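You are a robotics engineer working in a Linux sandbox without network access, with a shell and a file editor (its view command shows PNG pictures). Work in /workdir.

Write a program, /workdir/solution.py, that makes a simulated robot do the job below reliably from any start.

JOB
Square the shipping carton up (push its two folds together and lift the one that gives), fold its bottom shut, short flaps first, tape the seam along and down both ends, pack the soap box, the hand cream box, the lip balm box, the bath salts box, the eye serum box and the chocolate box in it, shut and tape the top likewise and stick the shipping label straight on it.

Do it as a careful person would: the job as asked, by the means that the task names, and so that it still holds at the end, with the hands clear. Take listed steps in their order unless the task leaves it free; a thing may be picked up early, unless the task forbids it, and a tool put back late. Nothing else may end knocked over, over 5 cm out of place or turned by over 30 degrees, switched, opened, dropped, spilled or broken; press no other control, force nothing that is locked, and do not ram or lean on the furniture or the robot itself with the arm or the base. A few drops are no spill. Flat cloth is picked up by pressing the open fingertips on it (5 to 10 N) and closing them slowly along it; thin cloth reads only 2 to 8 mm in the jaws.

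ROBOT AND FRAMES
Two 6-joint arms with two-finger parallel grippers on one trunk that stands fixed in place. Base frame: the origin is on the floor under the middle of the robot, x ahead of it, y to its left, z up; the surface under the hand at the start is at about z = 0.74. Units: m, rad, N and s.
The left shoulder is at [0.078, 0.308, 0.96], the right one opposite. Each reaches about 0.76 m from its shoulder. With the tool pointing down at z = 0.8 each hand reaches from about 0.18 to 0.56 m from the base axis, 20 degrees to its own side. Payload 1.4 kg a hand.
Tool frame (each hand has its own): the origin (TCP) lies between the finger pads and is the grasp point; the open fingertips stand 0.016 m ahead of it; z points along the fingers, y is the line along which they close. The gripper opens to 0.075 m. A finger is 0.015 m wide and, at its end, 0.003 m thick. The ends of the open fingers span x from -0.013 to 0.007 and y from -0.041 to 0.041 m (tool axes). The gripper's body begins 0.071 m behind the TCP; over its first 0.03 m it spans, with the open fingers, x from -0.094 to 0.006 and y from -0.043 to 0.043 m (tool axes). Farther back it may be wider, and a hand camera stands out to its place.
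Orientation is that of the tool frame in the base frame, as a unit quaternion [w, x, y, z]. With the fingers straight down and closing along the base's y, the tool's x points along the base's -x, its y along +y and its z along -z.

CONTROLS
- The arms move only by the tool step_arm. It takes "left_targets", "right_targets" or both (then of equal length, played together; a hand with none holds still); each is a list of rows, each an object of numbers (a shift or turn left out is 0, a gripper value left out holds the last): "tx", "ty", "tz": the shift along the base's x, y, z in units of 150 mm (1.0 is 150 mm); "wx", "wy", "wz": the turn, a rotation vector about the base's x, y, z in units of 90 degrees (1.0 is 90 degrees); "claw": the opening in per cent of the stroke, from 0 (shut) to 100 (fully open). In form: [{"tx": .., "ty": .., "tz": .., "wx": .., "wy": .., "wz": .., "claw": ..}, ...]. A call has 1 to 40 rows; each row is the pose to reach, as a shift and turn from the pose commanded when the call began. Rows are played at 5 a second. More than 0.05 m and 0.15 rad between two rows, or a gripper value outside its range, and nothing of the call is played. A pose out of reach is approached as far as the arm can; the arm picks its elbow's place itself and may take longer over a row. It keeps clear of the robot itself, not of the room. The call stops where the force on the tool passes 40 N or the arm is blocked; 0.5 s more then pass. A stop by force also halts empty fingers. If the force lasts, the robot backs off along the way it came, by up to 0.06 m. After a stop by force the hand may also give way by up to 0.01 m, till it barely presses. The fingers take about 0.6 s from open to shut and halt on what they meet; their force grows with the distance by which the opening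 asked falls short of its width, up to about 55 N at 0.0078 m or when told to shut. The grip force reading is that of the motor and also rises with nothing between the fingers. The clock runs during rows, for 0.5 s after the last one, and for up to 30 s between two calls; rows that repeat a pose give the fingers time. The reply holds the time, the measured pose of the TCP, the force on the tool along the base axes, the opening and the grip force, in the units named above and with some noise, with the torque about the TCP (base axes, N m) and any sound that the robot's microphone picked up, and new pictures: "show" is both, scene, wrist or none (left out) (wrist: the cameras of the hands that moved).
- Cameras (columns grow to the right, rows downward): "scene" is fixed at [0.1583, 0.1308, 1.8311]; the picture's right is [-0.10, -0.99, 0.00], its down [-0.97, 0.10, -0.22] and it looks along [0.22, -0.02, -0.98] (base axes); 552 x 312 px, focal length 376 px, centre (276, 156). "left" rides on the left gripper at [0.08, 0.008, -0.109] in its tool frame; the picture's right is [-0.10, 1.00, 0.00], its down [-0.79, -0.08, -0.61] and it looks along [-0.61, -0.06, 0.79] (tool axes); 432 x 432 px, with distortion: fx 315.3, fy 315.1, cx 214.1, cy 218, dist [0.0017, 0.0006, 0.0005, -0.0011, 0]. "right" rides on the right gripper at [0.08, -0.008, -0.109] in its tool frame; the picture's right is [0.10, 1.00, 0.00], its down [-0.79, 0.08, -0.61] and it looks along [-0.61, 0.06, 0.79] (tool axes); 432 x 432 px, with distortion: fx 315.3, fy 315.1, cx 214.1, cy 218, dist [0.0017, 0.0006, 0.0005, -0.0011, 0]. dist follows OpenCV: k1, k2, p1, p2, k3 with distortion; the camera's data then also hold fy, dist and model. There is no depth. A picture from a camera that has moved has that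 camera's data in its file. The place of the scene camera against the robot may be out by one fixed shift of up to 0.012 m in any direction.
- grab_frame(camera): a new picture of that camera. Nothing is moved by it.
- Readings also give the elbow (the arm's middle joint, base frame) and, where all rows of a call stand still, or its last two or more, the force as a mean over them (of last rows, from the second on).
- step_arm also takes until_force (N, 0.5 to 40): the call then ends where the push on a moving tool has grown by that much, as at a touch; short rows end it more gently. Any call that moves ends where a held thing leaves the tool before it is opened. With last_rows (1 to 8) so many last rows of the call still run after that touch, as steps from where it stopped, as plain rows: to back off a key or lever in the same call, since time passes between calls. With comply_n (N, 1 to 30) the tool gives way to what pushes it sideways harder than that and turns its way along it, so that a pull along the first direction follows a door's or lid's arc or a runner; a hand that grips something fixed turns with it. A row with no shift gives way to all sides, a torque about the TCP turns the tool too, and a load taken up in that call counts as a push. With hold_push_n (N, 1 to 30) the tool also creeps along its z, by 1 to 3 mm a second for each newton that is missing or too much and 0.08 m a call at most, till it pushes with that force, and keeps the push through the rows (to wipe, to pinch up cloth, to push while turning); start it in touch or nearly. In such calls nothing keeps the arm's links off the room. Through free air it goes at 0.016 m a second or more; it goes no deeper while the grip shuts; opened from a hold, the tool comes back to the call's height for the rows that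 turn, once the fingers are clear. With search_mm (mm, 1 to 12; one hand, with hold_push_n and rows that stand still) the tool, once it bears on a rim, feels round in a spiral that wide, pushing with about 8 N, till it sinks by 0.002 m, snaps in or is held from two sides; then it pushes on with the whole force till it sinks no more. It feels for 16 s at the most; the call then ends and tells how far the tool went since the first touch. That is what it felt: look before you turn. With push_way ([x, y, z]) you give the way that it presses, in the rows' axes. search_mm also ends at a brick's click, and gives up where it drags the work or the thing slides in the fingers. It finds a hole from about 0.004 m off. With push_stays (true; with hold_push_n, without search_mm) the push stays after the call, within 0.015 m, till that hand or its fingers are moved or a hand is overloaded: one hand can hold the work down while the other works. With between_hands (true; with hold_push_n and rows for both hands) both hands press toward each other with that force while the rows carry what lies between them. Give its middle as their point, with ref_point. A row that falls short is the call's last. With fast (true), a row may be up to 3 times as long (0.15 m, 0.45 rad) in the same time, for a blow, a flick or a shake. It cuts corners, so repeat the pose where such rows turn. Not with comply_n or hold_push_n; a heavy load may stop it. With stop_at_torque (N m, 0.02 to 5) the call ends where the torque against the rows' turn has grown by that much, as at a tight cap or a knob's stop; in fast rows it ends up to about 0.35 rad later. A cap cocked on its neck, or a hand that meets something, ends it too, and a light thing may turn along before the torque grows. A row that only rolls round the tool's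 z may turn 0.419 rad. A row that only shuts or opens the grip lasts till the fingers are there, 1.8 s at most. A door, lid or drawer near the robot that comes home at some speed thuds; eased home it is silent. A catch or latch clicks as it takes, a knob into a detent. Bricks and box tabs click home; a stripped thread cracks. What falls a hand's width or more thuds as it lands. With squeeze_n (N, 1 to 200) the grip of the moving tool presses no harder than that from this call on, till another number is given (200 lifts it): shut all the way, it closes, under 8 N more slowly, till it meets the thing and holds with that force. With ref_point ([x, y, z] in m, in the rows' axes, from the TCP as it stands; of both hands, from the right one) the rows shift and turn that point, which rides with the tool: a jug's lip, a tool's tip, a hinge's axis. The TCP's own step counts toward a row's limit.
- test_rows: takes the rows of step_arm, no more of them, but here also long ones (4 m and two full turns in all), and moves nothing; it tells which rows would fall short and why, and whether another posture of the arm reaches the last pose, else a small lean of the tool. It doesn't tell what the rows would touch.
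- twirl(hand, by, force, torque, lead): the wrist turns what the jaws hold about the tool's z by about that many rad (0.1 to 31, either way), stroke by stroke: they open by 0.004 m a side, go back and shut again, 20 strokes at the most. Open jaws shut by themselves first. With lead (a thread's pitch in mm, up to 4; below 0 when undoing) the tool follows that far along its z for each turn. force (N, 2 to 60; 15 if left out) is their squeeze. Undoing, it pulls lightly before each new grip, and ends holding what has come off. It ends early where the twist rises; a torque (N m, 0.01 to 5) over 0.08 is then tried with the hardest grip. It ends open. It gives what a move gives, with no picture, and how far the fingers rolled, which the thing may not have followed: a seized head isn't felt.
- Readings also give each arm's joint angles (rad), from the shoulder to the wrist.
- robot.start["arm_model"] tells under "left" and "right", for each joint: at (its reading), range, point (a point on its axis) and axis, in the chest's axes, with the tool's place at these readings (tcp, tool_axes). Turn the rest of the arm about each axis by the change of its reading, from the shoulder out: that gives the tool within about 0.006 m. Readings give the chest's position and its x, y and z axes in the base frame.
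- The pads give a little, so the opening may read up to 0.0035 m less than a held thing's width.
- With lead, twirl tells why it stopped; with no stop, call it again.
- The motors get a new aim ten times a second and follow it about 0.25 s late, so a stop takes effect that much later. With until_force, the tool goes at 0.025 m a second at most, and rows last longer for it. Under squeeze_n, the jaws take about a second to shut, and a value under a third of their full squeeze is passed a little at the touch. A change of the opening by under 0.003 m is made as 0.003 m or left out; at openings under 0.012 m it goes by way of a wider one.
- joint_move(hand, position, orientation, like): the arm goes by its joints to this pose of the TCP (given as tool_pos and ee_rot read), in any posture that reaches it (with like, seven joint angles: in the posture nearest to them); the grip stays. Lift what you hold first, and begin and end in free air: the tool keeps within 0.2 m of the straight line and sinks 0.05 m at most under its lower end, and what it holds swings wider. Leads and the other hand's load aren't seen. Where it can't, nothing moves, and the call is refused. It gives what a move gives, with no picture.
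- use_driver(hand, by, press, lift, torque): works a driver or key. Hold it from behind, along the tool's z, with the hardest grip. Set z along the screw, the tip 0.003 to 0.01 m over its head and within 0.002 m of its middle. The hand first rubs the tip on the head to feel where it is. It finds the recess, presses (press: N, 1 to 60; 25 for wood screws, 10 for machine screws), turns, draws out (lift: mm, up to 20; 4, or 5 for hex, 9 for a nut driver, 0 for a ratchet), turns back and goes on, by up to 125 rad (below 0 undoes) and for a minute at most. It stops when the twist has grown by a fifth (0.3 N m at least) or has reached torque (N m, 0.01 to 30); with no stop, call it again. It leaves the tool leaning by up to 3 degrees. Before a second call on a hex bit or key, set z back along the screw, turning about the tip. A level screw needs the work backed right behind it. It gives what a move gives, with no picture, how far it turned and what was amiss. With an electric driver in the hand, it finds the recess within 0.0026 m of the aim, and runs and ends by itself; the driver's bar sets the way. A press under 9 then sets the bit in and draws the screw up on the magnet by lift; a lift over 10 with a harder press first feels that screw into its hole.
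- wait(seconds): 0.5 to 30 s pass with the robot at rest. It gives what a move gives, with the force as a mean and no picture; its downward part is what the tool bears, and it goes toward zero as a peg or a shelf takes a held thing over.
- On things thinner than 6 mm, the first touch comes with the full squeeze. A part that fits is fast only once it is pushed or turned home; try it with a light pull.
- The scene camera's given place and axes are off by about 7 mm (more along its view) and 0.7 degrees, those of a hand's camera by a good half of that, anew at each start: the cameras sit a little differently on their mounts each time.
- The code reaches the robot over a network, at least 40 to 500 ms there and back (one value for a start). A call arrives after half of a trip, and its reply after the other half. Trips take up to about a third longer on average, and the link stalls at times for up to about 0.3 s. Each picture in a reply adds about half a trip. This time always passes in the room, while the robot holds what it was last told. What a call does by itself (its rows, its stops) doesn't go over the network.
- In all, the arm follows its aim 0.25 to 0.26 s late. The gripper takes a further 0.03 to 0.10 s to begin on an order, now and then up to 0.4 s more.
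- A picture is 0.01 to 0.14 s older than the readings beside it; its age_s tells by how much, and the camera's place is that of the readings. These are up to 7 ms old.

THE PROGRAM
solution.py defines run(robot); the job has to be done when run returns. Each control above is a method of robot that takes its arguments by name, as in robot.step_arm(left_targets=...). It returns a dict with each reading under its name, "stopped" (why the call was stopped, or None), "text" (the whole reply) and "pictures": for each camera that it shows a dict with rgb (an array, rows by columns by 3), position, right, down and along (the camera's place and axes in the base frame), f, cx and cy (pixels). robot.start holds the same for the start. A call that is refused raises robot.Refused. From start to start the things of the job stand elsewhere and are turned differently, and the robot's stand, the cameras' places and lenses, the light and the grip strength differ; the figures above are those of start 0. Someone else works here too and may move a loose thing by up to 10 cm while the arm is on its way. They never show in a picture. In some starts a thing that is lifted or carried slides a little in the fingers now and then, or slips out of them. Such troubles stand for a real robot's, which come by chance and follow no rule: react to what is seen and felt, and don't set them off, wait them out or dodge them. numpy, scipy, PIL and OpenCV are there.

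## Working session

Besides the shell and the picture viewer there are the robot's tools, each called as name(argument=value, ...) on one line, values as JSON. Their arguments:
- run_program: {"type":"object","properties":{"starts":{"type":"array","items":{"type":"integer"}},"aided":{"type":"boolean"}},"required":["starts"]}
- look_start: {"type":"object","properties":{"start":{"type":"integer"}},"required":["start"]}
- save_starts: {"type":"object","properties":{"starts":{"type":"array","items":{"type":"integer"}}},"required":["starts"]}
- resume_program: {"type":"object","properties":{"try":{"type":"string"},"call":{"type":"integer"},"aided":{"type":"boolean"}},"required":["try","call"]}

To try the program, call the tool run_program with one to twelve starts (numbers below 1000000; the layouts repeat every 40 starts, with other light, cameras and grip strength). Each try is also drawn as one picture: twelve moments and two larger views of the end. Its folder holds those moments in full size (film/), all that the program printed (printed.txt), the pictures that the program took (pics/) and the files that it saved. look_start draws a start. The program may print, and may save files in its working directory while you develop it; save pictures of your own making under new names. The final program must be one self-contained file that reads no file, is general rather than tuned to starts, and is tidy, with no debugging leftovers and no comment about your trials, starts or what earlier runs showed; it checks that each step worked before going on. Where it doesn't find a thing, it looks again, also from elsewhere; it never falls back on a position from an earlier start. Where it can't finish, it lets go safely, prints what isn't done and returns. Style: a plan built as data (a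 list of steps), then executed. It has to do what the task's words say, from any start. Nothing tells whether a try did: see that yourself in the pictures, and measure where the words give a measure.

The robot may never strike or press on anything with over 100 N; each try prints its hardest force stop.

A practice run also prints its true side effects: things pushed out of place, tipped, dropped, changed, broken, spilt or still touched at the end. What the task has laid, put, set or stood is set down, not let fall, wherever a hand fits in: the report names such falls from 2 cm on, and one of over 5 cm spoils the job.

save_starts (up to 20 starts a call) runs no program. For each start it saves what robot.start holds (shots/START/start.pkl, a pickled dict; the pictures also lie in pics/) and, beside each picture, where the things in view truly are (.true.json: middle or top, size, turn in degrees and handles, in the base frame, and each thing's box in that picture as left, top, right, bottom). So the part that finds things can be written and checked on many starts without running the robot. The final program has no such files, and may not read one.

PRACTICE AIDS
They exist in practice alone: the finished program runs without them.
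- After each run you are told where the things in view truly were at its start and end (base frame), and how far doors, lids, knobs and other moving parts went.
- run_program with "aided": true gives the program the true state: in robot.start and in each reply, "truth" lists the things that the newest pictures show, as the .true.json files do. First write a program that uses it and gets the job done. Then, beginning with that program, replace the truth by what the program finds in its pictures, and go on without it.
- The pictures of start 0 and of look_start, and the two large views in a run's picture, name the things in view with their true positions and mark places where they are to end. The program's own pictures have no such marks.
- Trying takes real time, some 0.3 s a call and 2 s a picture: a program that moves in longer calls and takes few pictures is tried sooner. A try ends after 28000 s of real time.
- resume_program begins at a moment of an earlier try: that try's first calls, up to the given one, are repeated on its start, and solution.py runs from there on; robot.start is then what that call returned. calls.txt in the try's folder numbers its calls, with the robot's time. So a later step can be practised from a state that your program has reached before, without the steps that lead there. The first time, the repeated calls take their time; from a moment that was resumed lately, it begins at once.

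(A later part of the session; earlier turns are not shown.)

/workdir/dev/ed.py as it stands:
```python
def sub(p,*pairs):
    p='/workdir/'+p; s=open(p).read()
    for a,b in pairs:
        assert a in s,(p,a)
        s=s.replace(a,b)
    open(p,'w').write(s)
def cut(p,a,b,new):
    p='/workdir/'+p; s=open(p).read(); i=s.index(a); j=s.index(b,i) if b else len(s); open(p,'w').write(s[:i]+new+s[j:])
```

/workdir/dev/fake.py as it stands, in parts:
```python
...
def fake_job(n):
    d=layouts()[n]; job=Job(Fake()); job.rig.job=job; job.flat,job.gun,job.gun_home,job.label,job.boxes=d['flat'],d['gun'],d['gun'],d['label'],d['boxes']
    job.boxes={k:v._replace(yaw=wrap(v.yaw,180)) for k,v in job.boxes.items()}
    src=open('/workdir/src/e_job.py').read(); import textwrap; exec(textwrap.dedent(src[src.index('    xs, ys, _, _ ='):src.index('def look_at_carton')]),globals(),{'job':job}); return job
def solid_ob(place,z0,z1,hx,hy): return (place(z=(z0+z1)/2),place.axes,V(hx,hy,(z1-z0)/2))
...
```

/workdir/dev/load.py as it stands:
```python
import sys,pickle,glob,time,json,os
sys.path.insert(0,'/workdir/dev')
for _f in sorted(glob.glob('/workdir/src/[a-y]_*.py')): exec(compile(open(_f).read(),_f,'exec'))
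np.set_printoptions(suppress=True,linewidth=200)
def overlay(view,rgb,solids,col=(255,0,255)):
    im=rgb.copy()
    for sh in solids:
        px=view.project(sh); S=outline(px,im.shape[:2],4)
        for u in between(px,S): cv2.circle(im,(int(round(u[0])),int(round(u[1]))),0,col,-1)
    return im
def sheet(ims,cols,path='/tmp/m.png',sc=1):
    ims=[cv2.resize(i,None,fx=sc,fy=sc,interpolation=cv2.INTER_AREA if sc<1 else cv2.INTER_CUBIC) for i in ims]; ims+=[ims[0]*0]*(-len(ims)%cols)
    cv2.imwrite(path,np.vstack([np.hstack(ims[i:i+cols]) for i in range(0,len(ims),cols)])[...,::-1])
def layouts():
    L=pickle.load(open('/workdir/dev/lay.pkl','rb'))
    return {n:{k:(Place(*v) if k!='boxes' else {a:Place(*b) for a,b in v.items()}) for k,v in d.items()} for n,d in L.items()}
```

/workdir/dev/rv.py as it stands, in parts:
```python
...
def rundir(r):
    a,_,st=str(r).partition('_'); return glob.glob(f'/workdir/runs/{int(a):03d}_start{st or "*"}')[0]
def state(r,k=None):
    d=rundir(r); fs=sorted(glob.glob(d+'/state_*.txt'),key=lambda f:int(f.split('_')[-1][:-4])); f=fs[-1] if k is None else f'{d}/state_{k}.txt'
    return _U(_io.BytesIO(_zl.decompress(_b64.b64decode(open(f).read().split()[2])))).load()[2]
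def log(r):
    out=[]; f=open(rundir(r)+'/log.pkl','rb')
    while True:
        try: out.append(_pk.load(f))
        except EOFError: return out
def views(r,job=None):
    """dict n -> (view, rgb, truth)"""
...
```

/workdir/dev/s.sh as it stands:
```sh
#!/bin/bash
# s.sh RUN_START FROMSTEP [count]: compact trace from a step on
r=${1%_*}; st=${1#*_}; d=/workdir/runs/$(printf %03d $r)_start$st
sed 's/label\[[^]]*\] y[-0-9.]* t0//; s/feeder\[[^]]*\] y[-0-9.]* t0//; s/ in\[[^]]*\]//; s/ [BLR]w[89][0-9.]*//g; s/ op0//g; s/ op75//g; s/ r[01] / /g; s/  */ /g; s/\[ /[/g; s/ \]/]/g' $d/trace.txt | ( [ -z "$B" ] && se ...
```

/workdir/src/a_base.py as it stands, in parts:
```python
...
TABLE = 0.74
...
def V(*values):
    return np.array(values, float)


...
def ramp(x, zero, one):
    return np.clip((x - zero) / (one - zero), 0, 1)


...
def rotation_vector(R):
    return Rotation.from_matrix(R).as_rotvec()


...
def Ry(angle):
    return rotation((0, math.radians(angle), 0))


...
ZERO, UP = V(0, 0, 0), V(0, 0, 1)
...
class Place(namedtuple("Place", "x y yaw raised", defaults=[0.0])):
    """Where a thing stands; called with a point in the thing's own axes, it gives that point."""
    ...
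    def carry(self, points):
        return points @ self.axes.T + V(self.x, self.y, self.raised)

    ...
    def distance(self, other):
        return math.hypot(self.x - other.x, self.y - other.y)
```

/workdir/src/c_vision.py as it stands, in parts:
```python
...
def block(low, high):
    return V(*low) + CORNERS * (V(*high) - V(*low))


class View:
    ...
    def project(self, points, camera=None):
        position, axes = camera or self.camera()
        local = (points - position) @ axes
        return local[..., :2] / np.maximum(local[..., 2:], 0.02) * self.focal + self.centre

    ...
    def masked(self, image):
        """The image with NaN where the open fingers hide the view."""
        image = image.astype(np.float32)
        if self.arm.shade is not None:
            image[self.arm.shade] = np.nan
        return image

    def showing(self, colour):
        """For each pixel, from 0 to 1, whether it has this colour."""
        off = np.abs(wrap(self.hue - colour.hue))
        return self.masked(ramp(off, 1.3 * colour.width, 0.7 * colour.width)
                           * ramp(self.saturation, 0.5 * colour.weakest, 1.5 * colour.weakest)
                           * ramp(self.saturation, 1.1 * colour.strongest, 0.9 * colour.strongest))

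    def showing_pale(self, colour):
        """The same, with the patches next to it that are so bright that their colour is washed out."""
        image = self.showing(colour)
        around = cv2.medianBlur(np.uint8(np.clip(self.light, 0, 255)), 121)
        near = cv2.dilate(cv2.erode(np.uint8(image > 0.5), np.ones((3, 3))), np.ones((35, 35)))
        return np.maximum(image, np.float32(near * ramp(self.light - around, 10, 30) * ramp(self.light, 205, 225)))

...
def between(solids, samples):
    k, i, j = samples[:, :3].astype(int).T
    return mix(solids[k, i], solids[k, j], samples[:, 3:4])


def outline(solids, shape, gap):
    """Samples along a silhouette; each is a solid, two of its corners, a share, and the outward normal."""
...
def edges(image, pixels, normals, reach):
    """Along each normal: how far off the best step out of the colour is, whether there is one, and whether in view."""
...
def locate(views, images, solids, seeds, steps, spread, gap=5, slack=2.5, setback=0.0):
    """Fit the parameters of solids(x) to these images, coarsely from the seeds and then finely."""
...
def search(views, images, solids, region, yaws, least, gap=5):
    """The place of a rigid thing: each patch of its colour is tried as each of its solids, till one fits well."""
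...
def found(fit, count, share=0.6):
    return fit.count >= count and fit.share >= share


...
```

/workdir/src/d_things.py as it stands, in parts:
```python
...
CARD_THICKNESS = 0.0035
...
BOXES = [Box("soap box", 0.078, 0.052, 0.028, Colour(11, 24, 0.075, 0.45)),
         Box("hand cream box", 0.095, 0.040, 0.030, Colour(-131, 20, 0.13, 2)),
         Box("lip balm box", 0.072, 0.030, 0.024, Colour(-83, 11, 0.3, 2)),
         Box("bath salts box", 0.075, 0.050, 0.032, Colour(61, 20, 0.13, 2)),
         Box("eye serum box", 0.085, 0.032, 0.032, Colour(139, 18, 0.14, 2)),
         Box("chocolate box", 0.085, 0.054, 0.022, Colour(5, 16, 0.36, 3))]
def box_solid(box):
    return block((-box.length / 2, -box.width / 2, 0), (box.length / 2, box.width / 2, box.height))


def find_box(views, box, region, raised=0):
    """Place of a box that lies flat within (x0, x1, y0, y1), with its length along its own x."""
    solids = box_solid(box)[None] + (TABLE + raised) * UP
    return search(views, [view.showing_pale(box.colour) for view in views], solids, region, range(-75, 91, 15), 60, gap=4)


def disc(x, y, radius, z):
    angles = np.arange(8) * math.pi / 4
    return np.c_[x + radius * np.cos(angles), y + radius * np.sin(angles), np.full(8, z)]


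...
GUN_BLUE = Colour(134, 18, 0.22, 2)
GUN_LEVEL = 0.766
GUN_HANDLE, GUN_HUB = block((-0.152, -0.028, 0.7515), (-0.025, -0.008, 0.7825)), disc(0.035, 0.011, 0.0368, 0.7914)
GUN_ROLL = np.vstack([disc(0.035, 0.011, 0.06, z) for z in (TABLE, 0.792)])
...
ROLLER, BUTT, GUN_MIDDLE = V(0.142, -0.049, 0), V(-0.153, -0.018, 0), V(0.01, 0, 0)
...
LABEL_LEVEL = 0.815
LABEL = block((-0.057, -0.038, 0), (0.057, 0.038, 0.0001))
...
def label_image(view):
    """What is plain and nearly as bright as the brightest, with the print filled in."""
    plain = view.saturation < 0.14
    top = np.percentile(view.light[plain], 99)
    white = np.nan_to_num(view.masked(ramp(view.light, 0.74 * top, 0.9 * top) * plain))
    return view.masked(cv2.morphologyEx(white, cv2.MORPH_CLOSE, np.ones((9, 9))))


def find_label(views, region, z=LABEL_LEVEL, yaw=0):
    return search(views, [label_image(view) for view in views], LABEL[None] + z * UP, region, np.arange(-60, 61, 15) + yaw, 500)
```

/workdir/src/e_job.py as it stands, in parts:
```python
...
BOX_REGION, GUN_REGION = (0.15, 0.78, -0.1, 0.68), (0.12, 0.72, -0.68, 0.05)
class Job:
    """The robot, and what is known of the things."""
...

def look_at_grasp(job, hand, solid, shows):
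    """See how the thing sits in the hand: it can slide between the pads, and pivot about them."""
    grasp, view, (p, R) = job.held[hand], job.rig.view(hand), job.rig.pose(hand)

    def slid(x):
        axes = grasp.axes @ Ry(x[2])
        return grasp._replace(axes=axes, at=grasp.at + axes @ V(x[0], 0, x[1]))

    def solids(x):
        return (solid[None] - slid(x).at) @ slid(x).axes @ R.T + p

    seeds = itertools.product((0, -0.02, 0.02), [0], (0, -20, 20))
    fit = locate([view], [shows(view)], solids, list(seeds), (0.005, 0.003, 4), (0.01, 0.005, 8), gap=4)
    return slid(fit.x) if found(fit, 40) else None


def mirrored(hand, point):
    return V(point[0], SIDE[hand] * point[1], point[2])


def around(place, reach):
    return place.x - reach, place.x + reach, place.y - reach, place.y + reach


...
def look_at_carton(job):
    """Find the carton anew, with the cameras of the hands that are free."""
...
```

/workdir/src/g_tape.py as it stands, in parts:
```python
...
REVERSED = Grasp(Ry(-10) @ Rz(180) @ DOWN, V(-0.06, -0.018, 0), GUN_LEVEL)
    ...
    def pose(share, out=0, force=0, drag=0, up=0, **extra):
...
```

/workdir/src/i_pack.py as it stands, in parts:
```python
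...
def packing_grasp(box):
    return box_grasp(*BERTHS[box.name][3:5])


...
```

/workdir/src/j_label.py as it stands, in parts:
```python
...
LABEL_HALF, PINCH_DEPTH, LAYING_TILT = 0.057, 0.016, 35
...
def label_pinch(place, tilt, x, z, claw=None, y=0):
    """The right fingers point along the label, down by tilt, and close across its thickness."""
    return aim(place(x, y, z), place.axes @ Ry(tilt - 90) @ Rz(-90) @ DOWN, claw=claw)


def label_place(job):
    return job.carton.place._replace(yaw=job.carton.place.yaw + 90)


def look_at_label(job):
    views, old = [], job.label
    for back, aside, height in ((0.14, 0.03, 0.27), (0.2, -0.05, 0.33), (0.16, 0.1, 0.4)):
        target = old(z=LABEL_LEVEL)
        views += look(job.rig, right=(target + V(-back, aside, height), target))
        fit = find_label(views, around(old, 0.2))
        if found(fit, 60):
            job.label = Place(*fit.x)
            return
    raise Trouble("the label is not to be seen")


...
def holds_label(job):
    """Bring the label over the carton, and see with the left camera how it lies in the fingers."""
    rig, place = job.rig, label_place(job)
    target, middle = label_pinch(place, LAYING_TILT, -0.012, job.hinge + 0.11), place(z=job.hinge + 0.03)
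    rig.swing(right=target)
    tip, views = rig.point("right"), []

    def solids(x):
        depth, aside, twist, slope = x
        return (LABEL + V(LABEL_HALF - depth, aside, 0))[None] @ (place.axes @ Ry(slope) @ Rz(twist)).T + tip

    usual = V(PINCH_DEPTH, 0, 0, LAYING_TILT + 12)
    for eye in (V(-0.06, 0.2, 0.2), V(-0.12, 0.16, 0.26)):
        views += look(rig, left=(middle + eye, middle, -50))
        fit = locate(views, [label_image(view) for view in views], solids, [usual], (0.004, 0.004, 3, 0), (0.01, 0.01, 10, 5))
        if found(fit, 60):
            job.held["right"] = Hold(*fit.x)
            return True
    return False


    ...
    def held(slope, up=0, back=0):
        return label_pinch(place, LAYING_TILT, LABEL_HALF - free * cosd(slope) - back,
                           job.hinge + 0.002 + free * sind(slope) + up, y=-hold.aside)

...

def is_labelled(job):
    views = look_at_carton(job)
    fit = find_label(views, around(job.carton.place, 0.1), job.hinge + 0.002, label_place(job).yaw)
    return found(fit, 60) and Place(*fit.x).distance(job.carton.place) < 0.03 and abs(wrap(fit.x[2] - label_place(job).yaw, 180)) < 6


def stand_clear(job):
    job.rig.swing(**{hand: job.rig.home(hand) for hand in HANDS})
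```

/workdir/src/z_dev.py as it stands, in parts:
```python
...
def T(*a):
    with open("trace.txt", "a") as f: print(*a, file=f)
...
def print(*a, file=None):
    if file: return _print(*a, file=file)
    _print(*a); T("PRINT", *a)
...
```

View /tmp/m.png

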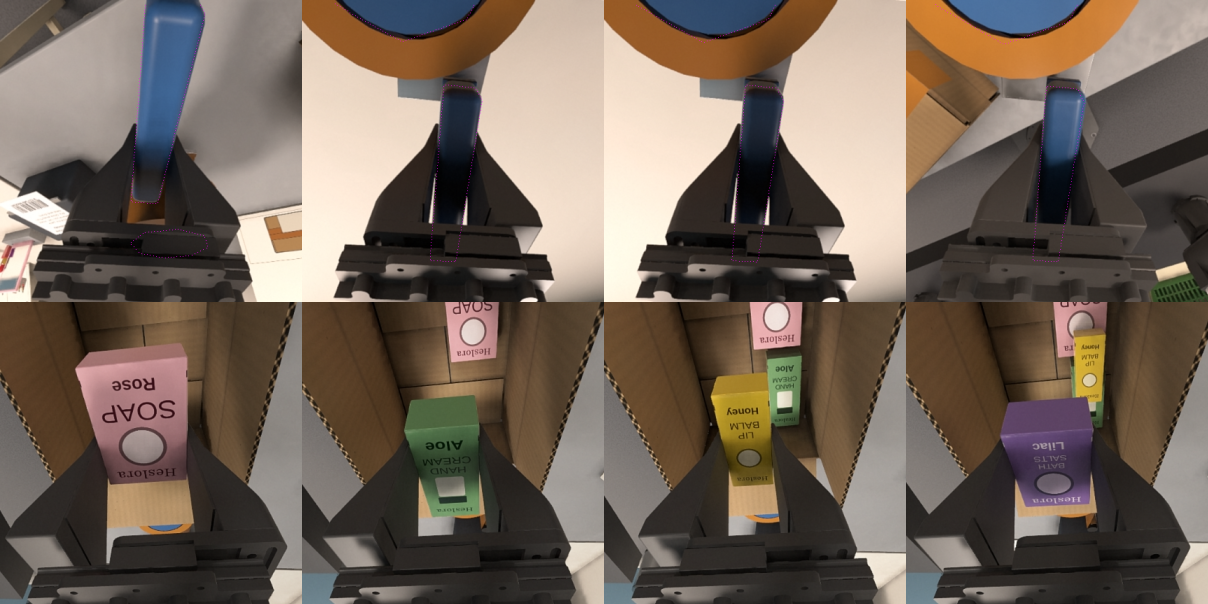

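```bash
cd /workdir; F=1 X=1 W=400 dev/s.sh 97_99 16 32 | sed -E 's/ (soap|lip|bath|eye|chocolate|gun)\[[^]]*\] y[-0-9.]* t[0-9]*//g; s/ C\[[^]]*\] y[-0-9.]* t90//; s/ [LRFB]t[-0-9.]*//g' | cut -c1-170; cat > dev/track.py <<'EOF'
"""track.py RUN name hand from to: the thing's truth at each call, and where it is in the tool"""
exec(open('/workdir/dev/rv.py').read())
r,name,hand,a,b=sys.argv[1:6]; job=state(r); rd={}; last=None
for e in log(r):
    rd.update(e)
    if int(a)<=e['n']<=int(b):
        t=next((t for t in e.get('truth') or [] if name in t['name'] and 'centre' in t),None)
        if t:
            p,R=job.rig.arms[hand].pose(np.delete(rd[hand+'_joint angles'],2)); s=f"{t['centre']} y{t.get('yaw')} t{t.get('tilt')}"
            if s!=last: print(e['n'],'t%.0f'%e['t'],s,'tool',((V(*t['centre'])-p)@R*1000).round(0),'op%.0f'%(rd[hand+'_opening']*1000))
            last=s
EOF
```

```text
==== 16 pack the hand cream box
[287] t=758 | l [0.301 0.405 0.913] e[2 -1 -2] F[1 0 0] 
[288] left t=758 hand[0.29, 0.405, 0.755] y-95.0 t90
 fit [0.289 0.409 -4.398] share 0.78 n 68
 fit [0.289 0.409 -4.398] share 0.78 n 68
[289] t=761 | l [0.297 0.408 0.767] e[3 -0 2] F[1 0 2] op60 
[290] t=762 | l [0.292 0.407 0.765] e[2 -1 2] F[0 -1 0] op60 
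[291] t=763 | l [0.292 0.409 0.765] e[-0 -1 2] F[-1 -1 0] op60 
[292] t=766 | l [0.292 0.409 0.764] e[1 -1 1] F[1 0 -1] op40 
[293] t=767 | l [0.292 0.407 0.792] e[-1 -2 -3] F[-1 1 -1] op40 
[294] t=770 | l [0.36 0.321 0.839] e[0 1 -1] F[2 1 -2] op40 
[295] left t=770 hand[0.357, 0.322, 0.829] y-90.0 t90
 fit [0.002 -0.003 -2.197] share 0.81 n 122
 GRASP left [2.5 0. -2.8] -2.2
[296] t=773 | l [0.361 0.32 0.781] e[1 -0 4] F[-0 -0 0] op40 
[297] t=774 | l [0.359 0.319 0.775] e[1 -1 2] F[-1 1 0] op40 
[298] t=775 | l [0.359 0.319 0.775] e[0 -1 1] F[-1 0 -1] op40 
[299] t=776 | l [0.361 0.32 0.763] e[2 -1 5] F[-0 -0 2] op40 
[300] t=778 | l [0.361 0.32 0.763] e[2 -1 4] F[-1 0 1] op56 
[301] t=780 | l [0.361 0.321 0.817] e[-1 0 -2] F[-2 -1 -0] op56 
[302] t=782 | l [0.313 0.319 0.912] e[1 -1 -2] F[2 0 0] 
[303] left t=782 hand[0.358, 0.32, 0.755] y-90.0 t90
 fit [0.358 0.322 0.717] share 0.83 n 65
 fit [0.358 0.322 0.717] share 0.83 n 65
[304] t=785 | l [0.332 0.323 0.767] e[0 0 2] F[0 0 1] op60 
[305] t=786 | l [0.333 0.323 0.765] e[1 1 3] F[0 -0 1] op60 
[306] t=788 | l [0.331 0.322 0.764] e[-1 0 1] F[0 -1 1] op40 
[307] t=790 | l [0.328 0.322 0.793] e[-4 -0 -2] F[0 0 -2] op40 
[308] NOTE ['stopped in row 6 (left hand): the held thing left the tool; the commanded pose is now the measured one']
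[308] t=793 | l [0.332 0.322 0.908] e[-26 44 -27] r58 F[0 0 0] op1 stopped in row 6 (left hand): the held thing left the tool; the commanded pose is now the measured one
PRINT pack the hand cream box: the move was stopped: stopped in row 6 (left hand): the held thing left the tool; the commanded pose is now the measured one
==== None withdraw
```

```bash
cd /workdir; F=1 X=1 W=400 dev/s.sh 97_84 15 200 | sed -E 's/ (hand|lip|bath|eye|chocolate|gun)\[[^]]*\] y[-0-9.]* t[0-9]*//g; s/ C\[[^]]*\] y[-0-9.]* t90//; s/ [LRFB]t[-0-9.]*//g' | cut -c1-150 > /tmp/t.txt; head -6 /tmp/t.txt; grep -n -B9 "not between" /tmp/t.txt | head -12; B=1 F=1 dev/s.sh 97_84 3 30 | sed -E 's/ gun\[[^]]*\] y[-0-9.]* t[0-9]*//g' | cut -c1-170
```

```text
==== 15 pack the soap box
[230] t=585 | l [0.297 0.384 0.915] e[-0 1 1] F[-2 -1 -1] 
[231] left t=585 soap[0.263, 0.379, 0.754] y-88.0 t90
 fit [0.261 0.382 3.157] share 0.52 n 45
 fit [0.261 0.382 3.157] share 0.52 n 45
[232] t=589 | l [0.383 0.104 1.023] e[0 2 1] F[-2 1 -1] 
104-==== 15 pack the soap box
105-[275] t=650 | l [0.291 0.38 0.943] e[-2 0 -0] F[-2 -1 -1] 
106-[276] left t=650 soap[0.263, 0.379, 0.754] y-88.0 t90
107- fit [0.26 0.381 2.46] share 0.61 n 51
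108- fit [0.259 0.381 3.335] share 0.53 n 41
109-[277] t=653 | l [0.274 0.382 0.797] e[2 1 2] F[-0 -1 -0] op72 
110-[278] t=654 | l [0.272 0.382 0.795] e[1 1 1] F[-0 -1 1] op72 
111-[279] t=658 | l [0.27 0.381 0.793] e[-0 0 0] F[1 -0 0] op1 
112-[280] t=660 | l [0.27 0.381 0.793] e[-0 0 0] F[1 1 0] op72 
113:PRINT pack the soap box: the soap box is not between the fingers
--
165- fit [0.261 0.378 3.637] share 0.84 n 76
==== 3 square the carton up
[39] t=78 | l [0.514 0.267 0.854] e[1 1 4] F[-2 1 0] 
[40] t=83 | l [0.519 0.279 0.826] e[-3 -2 -4] F[-2 0 -1] 
[41] t=88 | l [0.524 0.283 0.852] e[1 -0 2] r7 F[-2 -0 -0] GIVE6 | r [0.316 -0.055 0.848] e[-1 -1 -2] F[2 1 0] 
[42] t=91 | l [0.524 0.282 0.744] e[1 -1 14] r3 F[-6 -1 5] GIVE5 | r [0.318 -0.054 0.74] e[2 0 10] r8 F[-0 -0 8] GIVE8 
[43] t=93 | l [0.515 0.272 0.747] e[-3 -2 3] F[-2 2 6] GIVE2 | r [0.326 -0.042 0.743] e[4 3 2] r6 F[-1 -3 0] GIVE8 
[44] t=100 | l [0.455 0.214 0.813] e[-17 -31 12] r8 F[3 0 -1] GIVE5 | r [0.388 -0.029 0.863] e[17 37 23] r9 F[-1 0 -3] GIVE6 
[45] t=103 | l [0.402 0.124 0.903] e[-8 -23 11] r6 F[2 0 -0] | r [0.405 0.014 0.909] e[-5 23 20] r6 F[0 -1 -1] 
[47] t=119 | l [0.412 0.252 0.988] e[2 -1 -3] F[4 0 1] | r [0.41 -0.078 0.957] e[-0 -1 -5] F[1 -0 -1] 
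[48] t=126 | l [0.291 0.207 1.115] e[0 -0 0] F[0 0 0] op74 | r [0.277 -0.026 1.098] e[1 -0 -3] F[0 -2 -2] 
[49] left t=126 Bb0.1 Bw178 Lb0.1 Rw2
[50] right t=126 Bb0.1 Bw178 Fb0.1 Lb0.1 Rb0.1 Rw2
 fit [0.472 0.189 -22.699 0.17 0. 0.958 -0.095 4.726] share 0.13 n 35
 fit [0.488 0.221 67.014 -6.632 -2.138 0.55 -0.624 0.] share 0.33 n 87
[51] t=128 | l [0.363 0.236 1.076] e[-0 0 0] F[-2 1 -1] op74 | r [0.355 -0.049 1.079] e[-1 -0 1] F[-1 1 -1] 
[52] left t=128 Bb0.1 Bw178 Fb0.1 Lb0.1 Lw2 Rb0.1 Rw2
[53] right t=128 Bb0.1 Bw178 Fb0.1 Lb0.1 Lw2 Rb0.1 Rw2
 fit [0.479 0.217 -19.202 -0.531 0. 3.8 1.944 2.667] share 0.16 n 84
 fit [0.48 0.224 66.66 -1.028 0.166 -0.392 -0.56 0.674] share 0.13 n 65
[54] t=131 | l [0.254 0.262 1.157] e[0 0 0] F[0 1 2] op74 | r [0.248 -0.085 1.162] e[-0 0 0] F[-1 2 3] 
[55] left t=131 Bb0.1 Rb0.1
[56] right t=131 Bb0.1 Rb0.1
 fit [0.479 0.216 -19.933 -0.371 0. 2.926 0.099 5.81] share 0.18 n 139
 fit [0.487 0.221 67.255 -5.801 -2.477 4.984 0.629 0.368] share 0.20 n 149
PRINT square the carton up: the carton does not stand as it should
==== None withdraw
[57] t=133 | l [0.234 0.27 1.19] e[1 -1 -0] r9 F[1 -0 2] op74 GIVE9 | r [0.227 -0.094 1.191] e[1 2 -3] r4 F[-0 1 -1] GIVE4 
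[58] t=136 | l [0.181 0.227 1.064] e[-1 2 1] F[0 1 1] op74 | r [0.183 -0.231 1.062] e[0 -1 0] F[-1 2 1] 
[59] t=140 | l [0.289 0.207 1.113] e[-2 0 -2] F[-0 0 -1] op74 | r [0.276 -0.029 1.099] e[1 -3 -2] F[1 -3 -3] 
[60] left t=140 Bb0.1 Bw178 Fb0.1 Lb0.1 Rb0.1 Rw2
```

```bash
cd /workdir; python3 dev/track.py 97_84 "carton left bottom" left 1 50 | cut -c1-90; cat > /tmp/p.py <<'EOF'
exec(open('/workdir/dev/rv.py').read())
job=state('97_84'); vs=views('97_84',job); ims=[]; ms=[]
ns=[n for n,v in vs.items() if v.arm.name=='left' and n>=231]
print(ns)
for n in (231,ns[3],ns[4],276):
    v=vs[n]; ims.append(overlay(v,v.rgb,[Place(0.263,0.379,2).carry(box_solid(BOXES[0])[None]+TABLE*UP)],(0,0,255))); ms.append(np.uint8(np.nan_to_num(v.showing_pale(BOXES[0].colour))[...,None].repeat(3,2)*255))
    px=v.project(V(0.263-0.03,0.379-0.018,0.768)).astype(int); print(v.rgb[px[1],px[0]],v.hue[px[1],px[0]],v.saturation[px[1],px[0]],v.light[px[1],px[0]])
sheet(ims+ms,4,sc=0.6)
EOF
python3 /tmp/p.py
```

```text
1 t3 [0.419, 0.241, 0.748] yNone tNone tool [-76. 130. 366.] op75
43 t93 [0.422, 0.245, 0.748] yNone tNone tool [ 63. -68.  42.] op0
44 t100 [0.464, 0.357, 0.748] yNone tNone tool [ 44. 139. -45.] op0
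[231, 233, 235, 237, 239, 241, 243, 245, 247, 249, 251, 253, 255, 257, 259, 261, 263, 265, 267, 269, 273, 276, 284, 287, 289, 291, 293, 295, 297, 299, 301, 303, 305, 307, 315]
[237 182 186] 9.443541 0.27166027 199.9943
[34 34 34] 39.229153 0.01483501 35.349926
[222 171 173] 8.191874 0.2773725 186.43115
[233 179 181] 8.37655 0.27213588 197.6739
```

View /tmp/m.png

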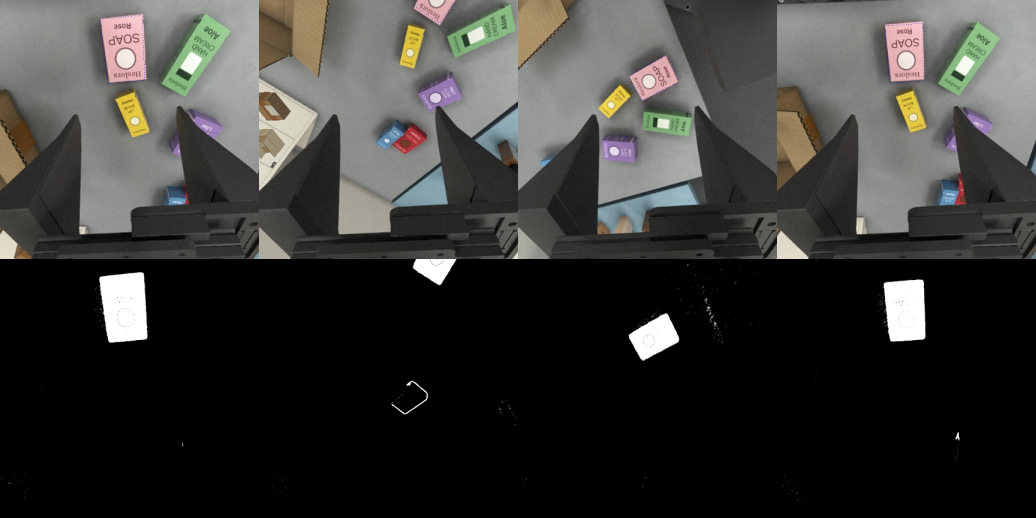

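```bash
cd /workdir; F=1 W=400 dev/s.sh 97_53 30 24 | sed -E 's/ (gun)\[[^]]*\] y[-0-9.]* t[0-9]*//g; s/ C\[[^]]*\] y[-0-9.]* t90//; s/ [LRFB]t[-0-9.]*//g' | cut -c1-150 | tail -15;  python3 dev/track.py 97_53 "shipping label" right 480 505; cat > /tmp/p.py <<'EOF'
exec(open('/workdir/dev/rv.py').read())
job=state('97_53'); vs=views('97_53',job); ims=[]; ms=[]
ns=[n for n,v in vs.items() if v.arm.name=='left' and n>=485][:2]
for n in ns:
    v=vs[n]; ims.append(v.rgb); ms.append(np.uint8(np.nan_to_num(label_image(v))[...,None].repeat(3,2)*255))
sheet(ims+ms,4,sc=0.7)
EOF
python3 /tmp/p.py
```

```text
[481] t=1291 | r [0.375 -0.41 0.865] e[1 0 -1] F[1 -2 -1] op33 
[482] t=1293 | r [0.41 -0.41 0.827] e[-3 1 -2] F[-2 2 0] op33 
[483] t=1294 | r [0.417 -0.411 0.83] e[-0 0 0] F[-1 0 1] op33 
[484] t=1295 | r [0.416 -0.411 0.83] e[2 -1 1] F[0 0 -0] op33 
[485] t=1298 | r [0.438 -0.41 0.826] e[-3 1 -4] F[0 0 -2] op33 
[486] t=1300 | r [0.437 -0.412 0.832] e[4 -1 2] F[2 1 -1] 
[487] t=1304 | r [0.443 -0.41 0.96] e[-2 0 -4] F[-1 -1 -0] 
[488] t=1308 | r [0.433 0.063 0.949] e[-0 -1 1] F[-2 -1 -0] 
[489] t=1311 | l [0.4 0.158 1.008] e[-1 -0 1] F[-2 1 -2] 
[490] left t=1311 label[0.431, 0.087, 0.92] y9.0 t48
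 fit [0.019 -0.001 -0.533 47.415] share 0.46 n 46
[491] t=1314 | l [0.347 0.138 1.04] e[0 0 -1] F[-1 2 -1] 
[492] left t=1314 label[0.431, 0.087, 0.92] y9.0 t48
 fit [0.018 -0.001 -0.545 48.424] share 0.41 n 75
PRINT take the label: that did not workTraceback (most recent call last):
  File "/workdir/dev/track.py", line 10, in <module>
    if s!=last: print(e['n'],'t%.0f'%e['t'],s,'tool',((V(*t['centre'])-p)@R*1000).round(0),'op%.0f'%(rd[hand+'_opening']*1000))
                                     ~^^^^^
KeyError: 't'
```

View /tmp/m.png

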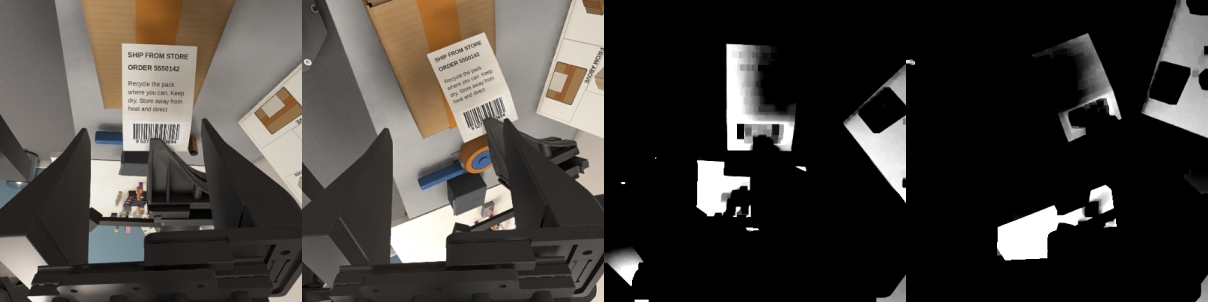

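```bash
cd /workdir; sed -i "s/'t%.0f'%e\['t'\]/'t%.0f'%rd['t']/" dev/track.py; cat > /tmp/e4.py <<'EOF'
exec(open('/workdir/dev/ed.py').read())
sub('src/c_vision.py',('''        """The same, with the patches next to it that are so bright that their colour is washed out."""
        image = self.showing(colour)
''','''        """The same without its blurred fringe, and with the patches next to it that are so bright that their colour is washed out."""
        image = self.showing(colour)
        peak = cv2.dilate(self.saturation * (image > 0.5), np.ones((7, 7))) + 1e-3
        image *= ramp(self.saturation, 0.25 * peak, 0.55 * peak)
'''))
sub('src/d_things.py',('''def find_label(views, region, z=LABEL_LEVEL, yaw=0):
    return search(views, [label_image(view) for view in views], LABEL[None] + z * UP, region, np.arange(-60, 61, 15) + yaw, 500)
''','''def paper_image(view):
    """What has no colour, as the label has none where it shows against the carton."""
    plain = np.maximum(ramp(view.saturation, 0.27, 0.15), view.light < 50)
    return view.masked(cv2.morphologyEx(np.float32(plain), cv2.MORPH_CLOSE, np.ones((5, 5))))


def find_label(views, region):
    return search(views, [label_image(view) for view in views], LABEL[None] + LABEL_LEVEL * UP, region, range(-60, 61, 15), 500)
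'''))
sub('src/j_label.py',('label_pinch(place, LAYING_TILT, -0.012, job.hinge + 0.11), place(z=job.hinge + 0.03)','label_pinch(place, LAYING_TILT, 0.02, job.hinge + 0.105), place(0.02, 0, job.hinge + 0.03)'),
('(V(-0.06, 0.2, 0.2), V(-0.12, 0.16, 0.26))','(V(-0.06, 0.17, 0.25), V(-0.1, 0.2, 0.22))'),('[label_image(view) for view in views], solids, [usual]','[paper_image(view) for view in views], solids, [usual]'),
('        if found(fit, 60):\n            job.held','        if found(fit, 50, 0.5):\n            job.held'))
cut('src/j_label.py','def is_labelled','def stand_clear','''def is_labelled(job):
    views, place = look_at_carton(job), label_place(job)
    solid = LABEL[None] + (job.hinge + CARD_THICKNESS) * UP
    fit = locate(views, [paper_image(view) for view in views], lambda x: Place(*x).carry(solid), [place[:3]], (0.008, 0.008, 4), (0.02, 0.02, 10))
    return found(fit, 60) and Place(*fit.x).distance(place) < 0.03 and abs(fit.x[2] - place.yaw) < 6


''')
cut('src/e_job.py','def look_at_grasp','def mirrored','''def seen_grasp(job, hand, solids, shows):
    """How the thing sits in the hand, or None: it can slide between the pads, and pivot about them."""
    grasp, view, (p, R) = job.held[hand], job.rig.view(hand), job.rig.pose(hand)

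    def slid(x):
        axes = grasp.axes @ Ry(x[2])
        return grasp._replace(axes=axes, at=grasp.at + axes @ V(x[0], 0, x[1]))

    seeds = list(itertools.product((0, -0.02, 0.02), [0], (0, -20, 20)))
    fit = locate([view], [shows(view)], lambda x: (solids - slid(x).at) @ slid(x).axes @ R.T + p, seeds,
                 (0.005, 0.003, 4), (0.01, 0.005, 8), gap=4)
    return slid(fit.x) if found(fit, 40) else None


''')
sub('src/d_things.py',('GUN_HANDLE, GUN_HUB = block((-0.152, -0.028, 0.7515), (-0.025, -0.008, 0.7825)), disc(0.035, 0.011, 0.0368, 0.7914)','GUN_HANDLE, GUN_HUB = block((-0.152, -0.028, 0.7515), (-0.025, -0.008, 0.7825)), disc(0.035, 0.011, 0.0368, 0.7914)'))
EOF
python3 /tmp/e4.py; cat > dev/ih.py <<'EOF'
exec(open('/workdir/dev/rv.py').read())
import re
def grasp_calls(r):
    out=[]; last=None
    for l in open(rundir(r)+'/trace.txt'):
        m=re.match(r'\[(\d+)\] (left|right) t=',l)
        if m: last=int(m.group(1))
        if 'GRASP' in l: out.append((last,l.split()[1]))
    return out
class FR:
    def __init__(s,v): s.v=v
    def view(s,h): return s.v
    def pose(s,h): return s.v.arm.pose(s.v.q)
def seen(v,grasp,solids,shows):
    j=Job.__new__(Job); j.rig=FR(v); j.held={v.arm.name:grasp}; return seen_grasp(j,v.arm.name,solids,shows)
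def true_in_tool(v,name):
    t=next(t for t in v.truth if name in t['name'] and 'centre' in t); p,R=v.arm.pose(v.q); return (V(*t['centre'])-p)@R
EOF
cat > /tmp/p.py <<'EOF'
exec(open('/workdir/dev/ih.py').read())
for r in ('97_53','97_99'):
    job=state(r); vs=views(r,job)
    for n,h in grasp_calls(r):
        if h!='left': continue
        v=vs[n]; box=min(BOXES,key=lambda b: np.linalg.norm(true_in_tool(v,b.name)) if any(b.name in t['name'] for t in v.truth) else 9)
        G=packing_grasp(box); g=seen(v,G,box_solid(box)[None],lambda v:v.showing_pale(box.colour)); c=V(0,0,box.height/2)
        print(r,n,box.name,'nominal',((c-G.at)@G.axes*1000).round(1),'seen',g and ((c-g.at)@g.axes*1000).round(1),'true',(true_in_tool(v,box.name)*1000).round(1),g and np.degrees(rotation_vector(G.axes.T@g.axes)[1]).round(1))
job=state('97_84'); vs=views('97_84',job)
for n in (231,276): print([ (find_box([vs[n]],BOXES[0],BOX_REGION,l).share) for l in (0,0.03)])
EOF
python3 /tmp/p.py
```

```text
97_53 196 soap box nominal [14.  0. 11.] seen [10.3  0.  10.9] true [10.7  2.1  7.1] -1.8
97_53 235 hand cream box nominal [-24.4   0.   13.5] seen [-28.    0.   13.9] true [-26.8   0.9   9. ] -0.5
97_53 254 lip balm box nominal [ 0.9  0.  13. ] seen [-0.9  0.  11.2] true [0.  1.8 8. ] -1.6
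97_53 271 bath salts box nominal [-18.6   0.   11.7] seen [-20.1   0.   12.9] true [-18.2   1.9   8.9] -0.7
97_53 288 eye serum box nominal [16.  0.  9.] seen None true [-16.5  -2.2  12.7] None
97_53 303 eye serum box nominal [16.  0.  9.] seen [11.3  0.   9. ] true [12.7  3.   4.4] -0.8
97_53 319 chocolate box nominal [-20.   0.  14.] seen [-14.    0.   19.7] true [-12.6  -2.1  18.3] -21.4
97_53 334 chocolate box nominal [-20.   0.  14.] seen [-21.1   0.   12.7] true [-23.6  -0.    8.9] -0.6
97_99 37 lip balm box nominal [ 0.9  0.  13. ] seen [ 0.6  0.  17.9] true [ 0.8 -3.6 14.3] -0.3
97_99 277 soap box nominal [14.  0. 11.] seen [12.6  0.  12. ] true [13.   2.1 11.7] -6.4
97_99 295 hand cream box nominal [-24.4   0.   13.5] seen [ 2.   0.  13.5] true [ 2.5  0.8 10.4] 8.9
[np.float64(0.6206896551724138), np.float64(0.4791666666666667)]
[np.float64(0.6282051282051282), np.float64(0.47619047619047616)]
```

```bash
cd /workdir; cat > /tmp/p.py <<'EOF'
exec(open('/workdir/dev/ih.py').read())
job=state('97_84'); vs=views('97_84',job); v=vs[231]
f=find_box([v],BOXES[0],BOX_REGION,0); print(f)
s=[Place(*f.x).carry(box_solid(BOXES[0])[None]+TABLE*UP)]
m=np.uint8(np.nan_to_num(v.showing_pale(BOXES[0].colour))[...,None].repeat(3,2)*255)
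sheet([overlay(v,v.rgb,s,(0,0,255))[10:160,140:270],overlay(v,m,s,(255,0,0))[10:160,140:270]],2,sc=3)
EOF
python3 /tmp/p.py
```

```text
Fit(x=array([0.26095033, 0.38174318, 3.15465252]), share=np.float64(0.6206896551724138), count=54)
```

View /tmp/m.png

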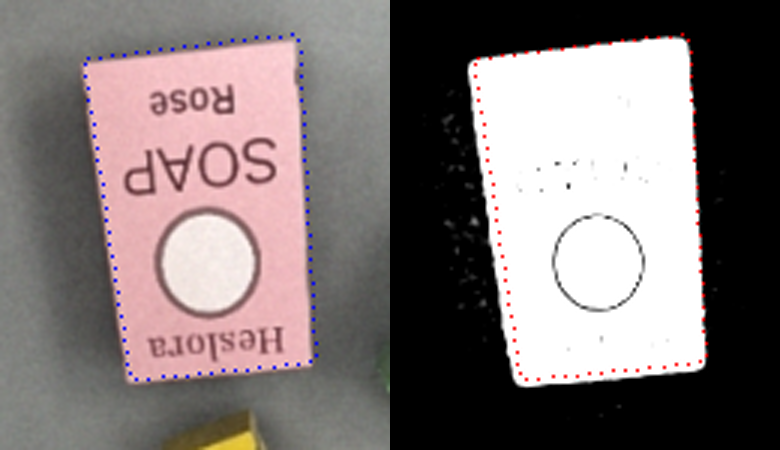

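```bash
cd /workdir; cat > /tmp/p.py <<'EOF'
exec(open('/workdir/dev/ih.py').read())
for r in ('97_53','97_84','97_99','93_61','93_70','93_47'):
    job=state(r,1); vs=views(r,job); res={b.name:[] for b in BOXES}
    for n,v in list(vs.items()):
        if v.arm.name!='left' or n<18: continue
        for b in BOXES:
            t=next((t for t in v.truth if t['name']==b.name),None)
            if not t or abs(t['centre'][2]-TABLE-b.height/2)>0.003 or len(res[b.name])>6: continue
            c=v.project(V(*t['centre']))
            if not(60<c[0]<370 and 50<c[1]<190): continue
            f=find_box([v],b,around(Place(*t['centre'][:2],0),0.05))
            if f.count<30: continue
            sol=v.project(Place(*f.x).carry(box_solid(b)[None]+TABLE*UP)); im=v.showing_pale(b.colour); S=outline(sol,im.shape,4)
            o,g,_=edges(im,between(sol,S),S[:,4:],5); res[b.name].append((o[g].mean(),f.share))
    print(r,' '.join(f'{k[:4]} {np.mean(v,0)[0]:.1f}/{np.min(v,0)[1]:.2f}' for k,v in res.items() if v))
EOF
python3 /tmp/p.py; sed -i 's/        image \*= ramp(self.saturation, 0.25 \* peak, 0.55 \* peak)/        image *= ramp(self.saturation, 0.35 * peak, 0.75 * peak)/' src/c_vision.py; python3 /tmp/p.py
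```

```text
97_53 soap 0.6/0.92 hand 0.3/0.99 lip  -0.1/1.00 bath 0.2/0.98 eye  -0.0/1.00 choc -0.2/0.97
97_84 soap 1.3/0.62 hand 0.1/0.99 lip  -0.1/0.87 bath 0.1/0.98 eye  -0.2/0.98 choc -0.3/0.98
97_99 soap 0.9/0.81 hand 0.1/0.99 lip  -0.3/1.00 bath -0.1/0.96 eye  -0.3/0.98 choc -0.5/0.98
93_61 soap 0.5/0.95 hand -0.4/0.99 lip  -0.5/1.00 bath -0.1/1.05 eye  -0.1/1.00 choc -1.0/0.92
93_70 soap 0.7/0.86 hand -0.0/1.00 lip  -0.2/1.00 bath 0.3/0.98 eye  0.2/1.00 choc -0.4/0.98
93_47 soap 0.1/0.62 hand 0.3/1.00 lip  -0.4/0.96 bath -0.0/1.00 eye  0.2/0.97 choc -0.3/0.97
97_53 soap 0.1/1.00 hand -0.2/0.99 lip  -0.6/0.94 bath -0.3/0.95 eye  -0.5/0.96 choc -0.5/0.95
97_84 soap 0.8/0.99 hand -0.4/0.77 lip  -0.7/0.82 bath -0.4/0.98 eye  -0.7/0.95 choc -0.8/0.98
97_99 soap 0.4/1.00 hand -0.4/0.97 lip  -0.8/0.90 bath -0.7/0.84 eye  -0.9/0.90 choc -0.9/0.84
93_61 soap 0.2/0.91 hand -0.8/0.96 lip  -0.7/0.86 bath -0.5/1.05 eye  -0.5/1.00 choc -1.5/0.79
93_70 soap 0.3/1.00 hand -0.7/1.00 lip  -0.6/0.95 bath -0.3/0.97 eye  -0.4/1.00 choc -0.9/0.89
93_47 soap -0.3/0.65 hand -0.2/1.00 lip  -0.7/0.86 bath -0.4/0.93 eye  -0.2/0.94 choc -0.6/0.92
```

```bash
cd /workdir; sed -i 's/        image \*= ramp(self.saturation, 0.35 \* peak, 0.75 \* peak)/        image *= ramp(self.saturation, 0.3 * peak, 0.6 * peak)/' src/c_vision.py; cat > /tmp/p.py <<'EOF'
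exec(open('/workdir/dev/ih.py').read())
def shows(v):
    im=v.showing(GUN_BLUE); im[185:]=np.nan; return im
hub=np.c_[0.035+0.0355*np.cos(np.arange(24)*np.pi/12),0.011+0.0355*np.sin(np.arange(24)*np.pi/12),np.full(24,0.7914)]
for name,S in (('8',np.array([GUN_HANDLE,GUN_HUB])),('24',np.array([np.tile(GUN_HANDLE,(3,1)),hub]))):
  for r in ('97_53','97_84','97_99'):
    job=state(r); vs=views(r,job); out=[]
    for n,h in grasp_calls(r):
        if h!='right': continue
        v=vs[n]; t=true_in_tool(v,'gun')
        if t[0]<0: continue
        G=REVERSED; g=seen(v,G,S-GUN_LEVEL*UP,shows)
        out.append(f"{(t*1000).round(0)[::2]}"+(f"{(((ROLLER-g.at)@g.axes-(ROLLER-G.at)@G.axes)*1000).round(0)[::2]}" if g else 'None'))
    print(name,r,' '.join(out).replace('.','').replace('  ',' ').replace('[ ','['))
EOF
python3 /tmp/p.py
```

```text
8 97_53 [61 6][-12 30] [61 6][-11 29] [61 6][-11 28] [61 6][-11 29] [60 7][-11 29] [61 7][-13 35] [59 9]None [60 8]None [60 7]None [60 10][-26 59] [59 10][-24 58] [60 10][-24 56] [59 10][-25 58] [59 11][-26 60] [57 14]None
8 97_84 [58 5][-11 27] [59 5][-12 28] [59 5][-12 29] [58 6][-11 28] [59 6][-11 29] [58 6][-11 30] [57 9]None
8 97_99 [63 11][-17 44] [62 11][-16 42] [62 10][-17 44] [62 10][-15 42] [63 11][-12 37] [63 16][-16 51] [63 16][-14 47] [63 19][-12 53] [62 7][-10 18] [58 8][-6 7]
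24 97_53 [61 6][-11 28] [61 6][-2 12] [61 6][-13 35] [61 6][-3 14] [60 7][-5 20] [61 7][-14 39] [59 9]None [60 8]None [60 7][-9 25] [60 10][-17 45] [59 10][-11 36] [60 10][-14 41] [59 10][-13 39] [59 11][-13 41] [57 14]None
24 97_84 [58 5][-5 16] [59 5][-5 17] [59 5][-7 23] [58 6][-13 34] [59 6][-6 21] [58 6][-13 36] [57 9][-2 3]
24 97_99 [63 11][-19 50] [62 11][-19 49] [62 10][-18 45] [62 10][-18 45] [63 11][-15 43] [63 16][-13 47] [63 16][-17 54] [63 19][-12 53] [62 7][-4 8] [58 8][-7 12]
```

```bash
cd /workdir; cat > dev/gs.py <<'EOF'
"""gs.py RUN...: the gun's middle in the tool (x,z mm) along a run, by step"""
exec(open('/workdir/dev/rv.py').read())
import re
for r in sys.argv[1:]:
    job=state(r); rd={}; steps={}; k=None
    for l in open(rundir(r)+'/trace.txt'):
        if l.startswith('===='): k=l.split()[1]
        m=re.match(r'\[(\d+)\]',l)
        if m: steps[int(m.group(1))]=k
    out=[]; last=None; lk=None
    for e in log(r):
        rd.update(e); t=next((t for t in e.get('truth') or [] if 'gun' in t['name'] and 'centre' in t),None)
        if t and 0.016<rd['right_opening']<0.028:
            p,R=job.rig.arms['right'].pose(np.delete(rd['right_joint angles'],2)); c=(V(*t['centre'])-p)@R*1000
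            k=steps.get(e['n'],lk)
            if k!=lk: out.append(f'<{k}>'); lk=k
            if last is None or np.abs(c-last)[::2].max()>2.5: out.append(f"{e['n']}:{c[0]:.0f},{c[2]:.0f}"); last=c
    print(r,' '.join(out))
EOF
python3 dev/gs.py 97_99 97_53 97_84;  dev/s.sh 97_99 11 26 | grep -v "t=.* C\[" | cut -c1-130
```

```text
97_99 <7> 92:-72,9 104:63,7 106:60,12 107:63,11 <8> 109:61,14 111:63,11 <9> 119:58,11 121:63,10 <10> 134:62,14 135:59,13 136:63,10 142:61,15 144:64,11 150:62,22 151:59,19 152:63,17 158:61,21 159:59,19 160:64,16 <11> 167:60,19 168:56,17 171:59,18 172:56,17 173:60,18 174:56,17 175:59,17 176:54,17 177:59,16 178:63,16 185:67,16 <12> 193:64,19 195:68,14 <7> 218:61,7 220:57,8 221:62,7 <9> 223:59,7 225:55,8 226:57,7 227:61,7 230:64,5 234:60,7 <12> 240:58,8 242:61,7
97_53 <7> 78:-71,9 79:-69,12 82:-73,11 90:62,6 92:58,9 93:61,6 <8> 95:60,10 96:57,9 97:61,6 <9> 105:56,8 107:60,8 108:58,10 110:63,9 113:60,7 <10> 121:58,10 122:62,6 128:59,10 130:61,7 136:59,10 138:61,7 <11> 145:58,9 146:55,8 147:58,7 151:64,9 154:62,9 156:60,6 <12> 162:59,9 <23> <25> 384:55,10 385:52,9 386:56,9 387:60,8 390:62,11 393:59,7 <26> 399:60,14 401:59,10 407:57,14 409:60,10 415:59,14 417:59,11 423:59,15 425:59,11 431:57,15 433:58,11 <27> 441:53,13 442:57,12 444:55,15 446:63,15 447:59,12 <28> 454:57,14 456:60,11 <29> 467:-74,10 469:-71,10
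97_84 <7> 121:-70,8 133:60,7 <9> 140:54,5 141:58,6 145:65,4 148:61,5 149:59,5 <10> 155:59,9 157:58,6 163:58,10 165:58,6 171:58,10 172:55,9 173:59,6 179:58,10 181:58,6 <11> 189:54,6 190:57,6 194:64,4 197:59,6 <12> 204:57,9
==== 11 tape the bottom from the other end
 GRASP right [10.7 -0. -9.5] -34.5
[166] t=462 | l [0.387 0.143 0.988] e[-0 1 -1] F[2 -0 2] op48 | r [0.459 -0.104 0.916] e[-1 0 2] F[-0 1 -4] op22 
[167] t=466 | l [0.383 0.123 0.906] e[-13 10 -11] r5 F[-3 4 23] op48 | r [0.454 -0.08 0.856] e[1 -0 -0] F[-1 0 -3] op22 
[168] t=468 | r [0.445 -0.055 0.869] e[1 -5 -9] F[-0 -9 -7] op22 
[169] t=470 | r [0.452 -0.071 0.859] e[3 -1 2] F[-2 1 -2] op22 
[170] t=472 | r [0.444 -0.056 0.866] e[0 -6 -12] r2 F[1 -9 -6] op22 
[171] t=474 | r [0.46 -0.07 0.855] e[2 -2 -1] F[1 -0 -3] op22 
[172] t=476 | r [0.452 -0.053 0.869] e[-0 -5 -10] r2 F[2 -8 -6] op22 
[173] t=478 | r [0.444 -0.075 0.857] e[3 -3 1] F[0 1 -3] op22 
[174] t=480 | r [0.435 -0.057 0.868] e[1 -5 -11] r2 F[2 -10 -6] op22 
[175] t=482 | r [0.452 -0.071 0.858] e[2 -1 1] F[1 -1 -4] op22 
[176] t=484 | r [0.442 -0.053 0.868] e[-1 -5 -10] r2 F[4 -10 -7] op22 
[177] t=487 | r [0.448 -0.057 0.908] e[2 -2 -7] F[1 -2 -4] op22 
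[178] t=489 | r [0.443 -0.053 0.947] e[-1 -0 -1] F[-1 -1 -5] op22 
[179] t=493 | r [0.423 0.038 0.929] e[1 15 2] r3 F[-1 -3 5] op22 
[180] t=495 | r [0.425 0.018 0.943] e[1 2 1] F[-0 -2 -6] op22 
[181] t=498 | r [0.429 0.039 0.928] e[-1 14 2] r2 F[-1 -2 7] op22 
[182] t=500 | r [0.432 0.02 0.943] e[-0 1 0] F[-1 -0 -5] op22 
[183] NOTE ['heard: rip']
[183] t=504 | r [0.414 0.033 0.928] e[-0 12 2] r2 F[0 -2 6] op22 
[184] t=508 | l [0.33 0.342 0.976] e[0 -1 1] F[1 -1 1] op48 
[185] NOTE ['heard: snap']
[185] t=512 | r [0.363 0.194 0.928] e[-1 -0 -1] F[2 5 -2] op22 
[186] t=515 | r [0.431 -0.028 0.996] e[1 5 1] F[2 2 -1] op22 
```

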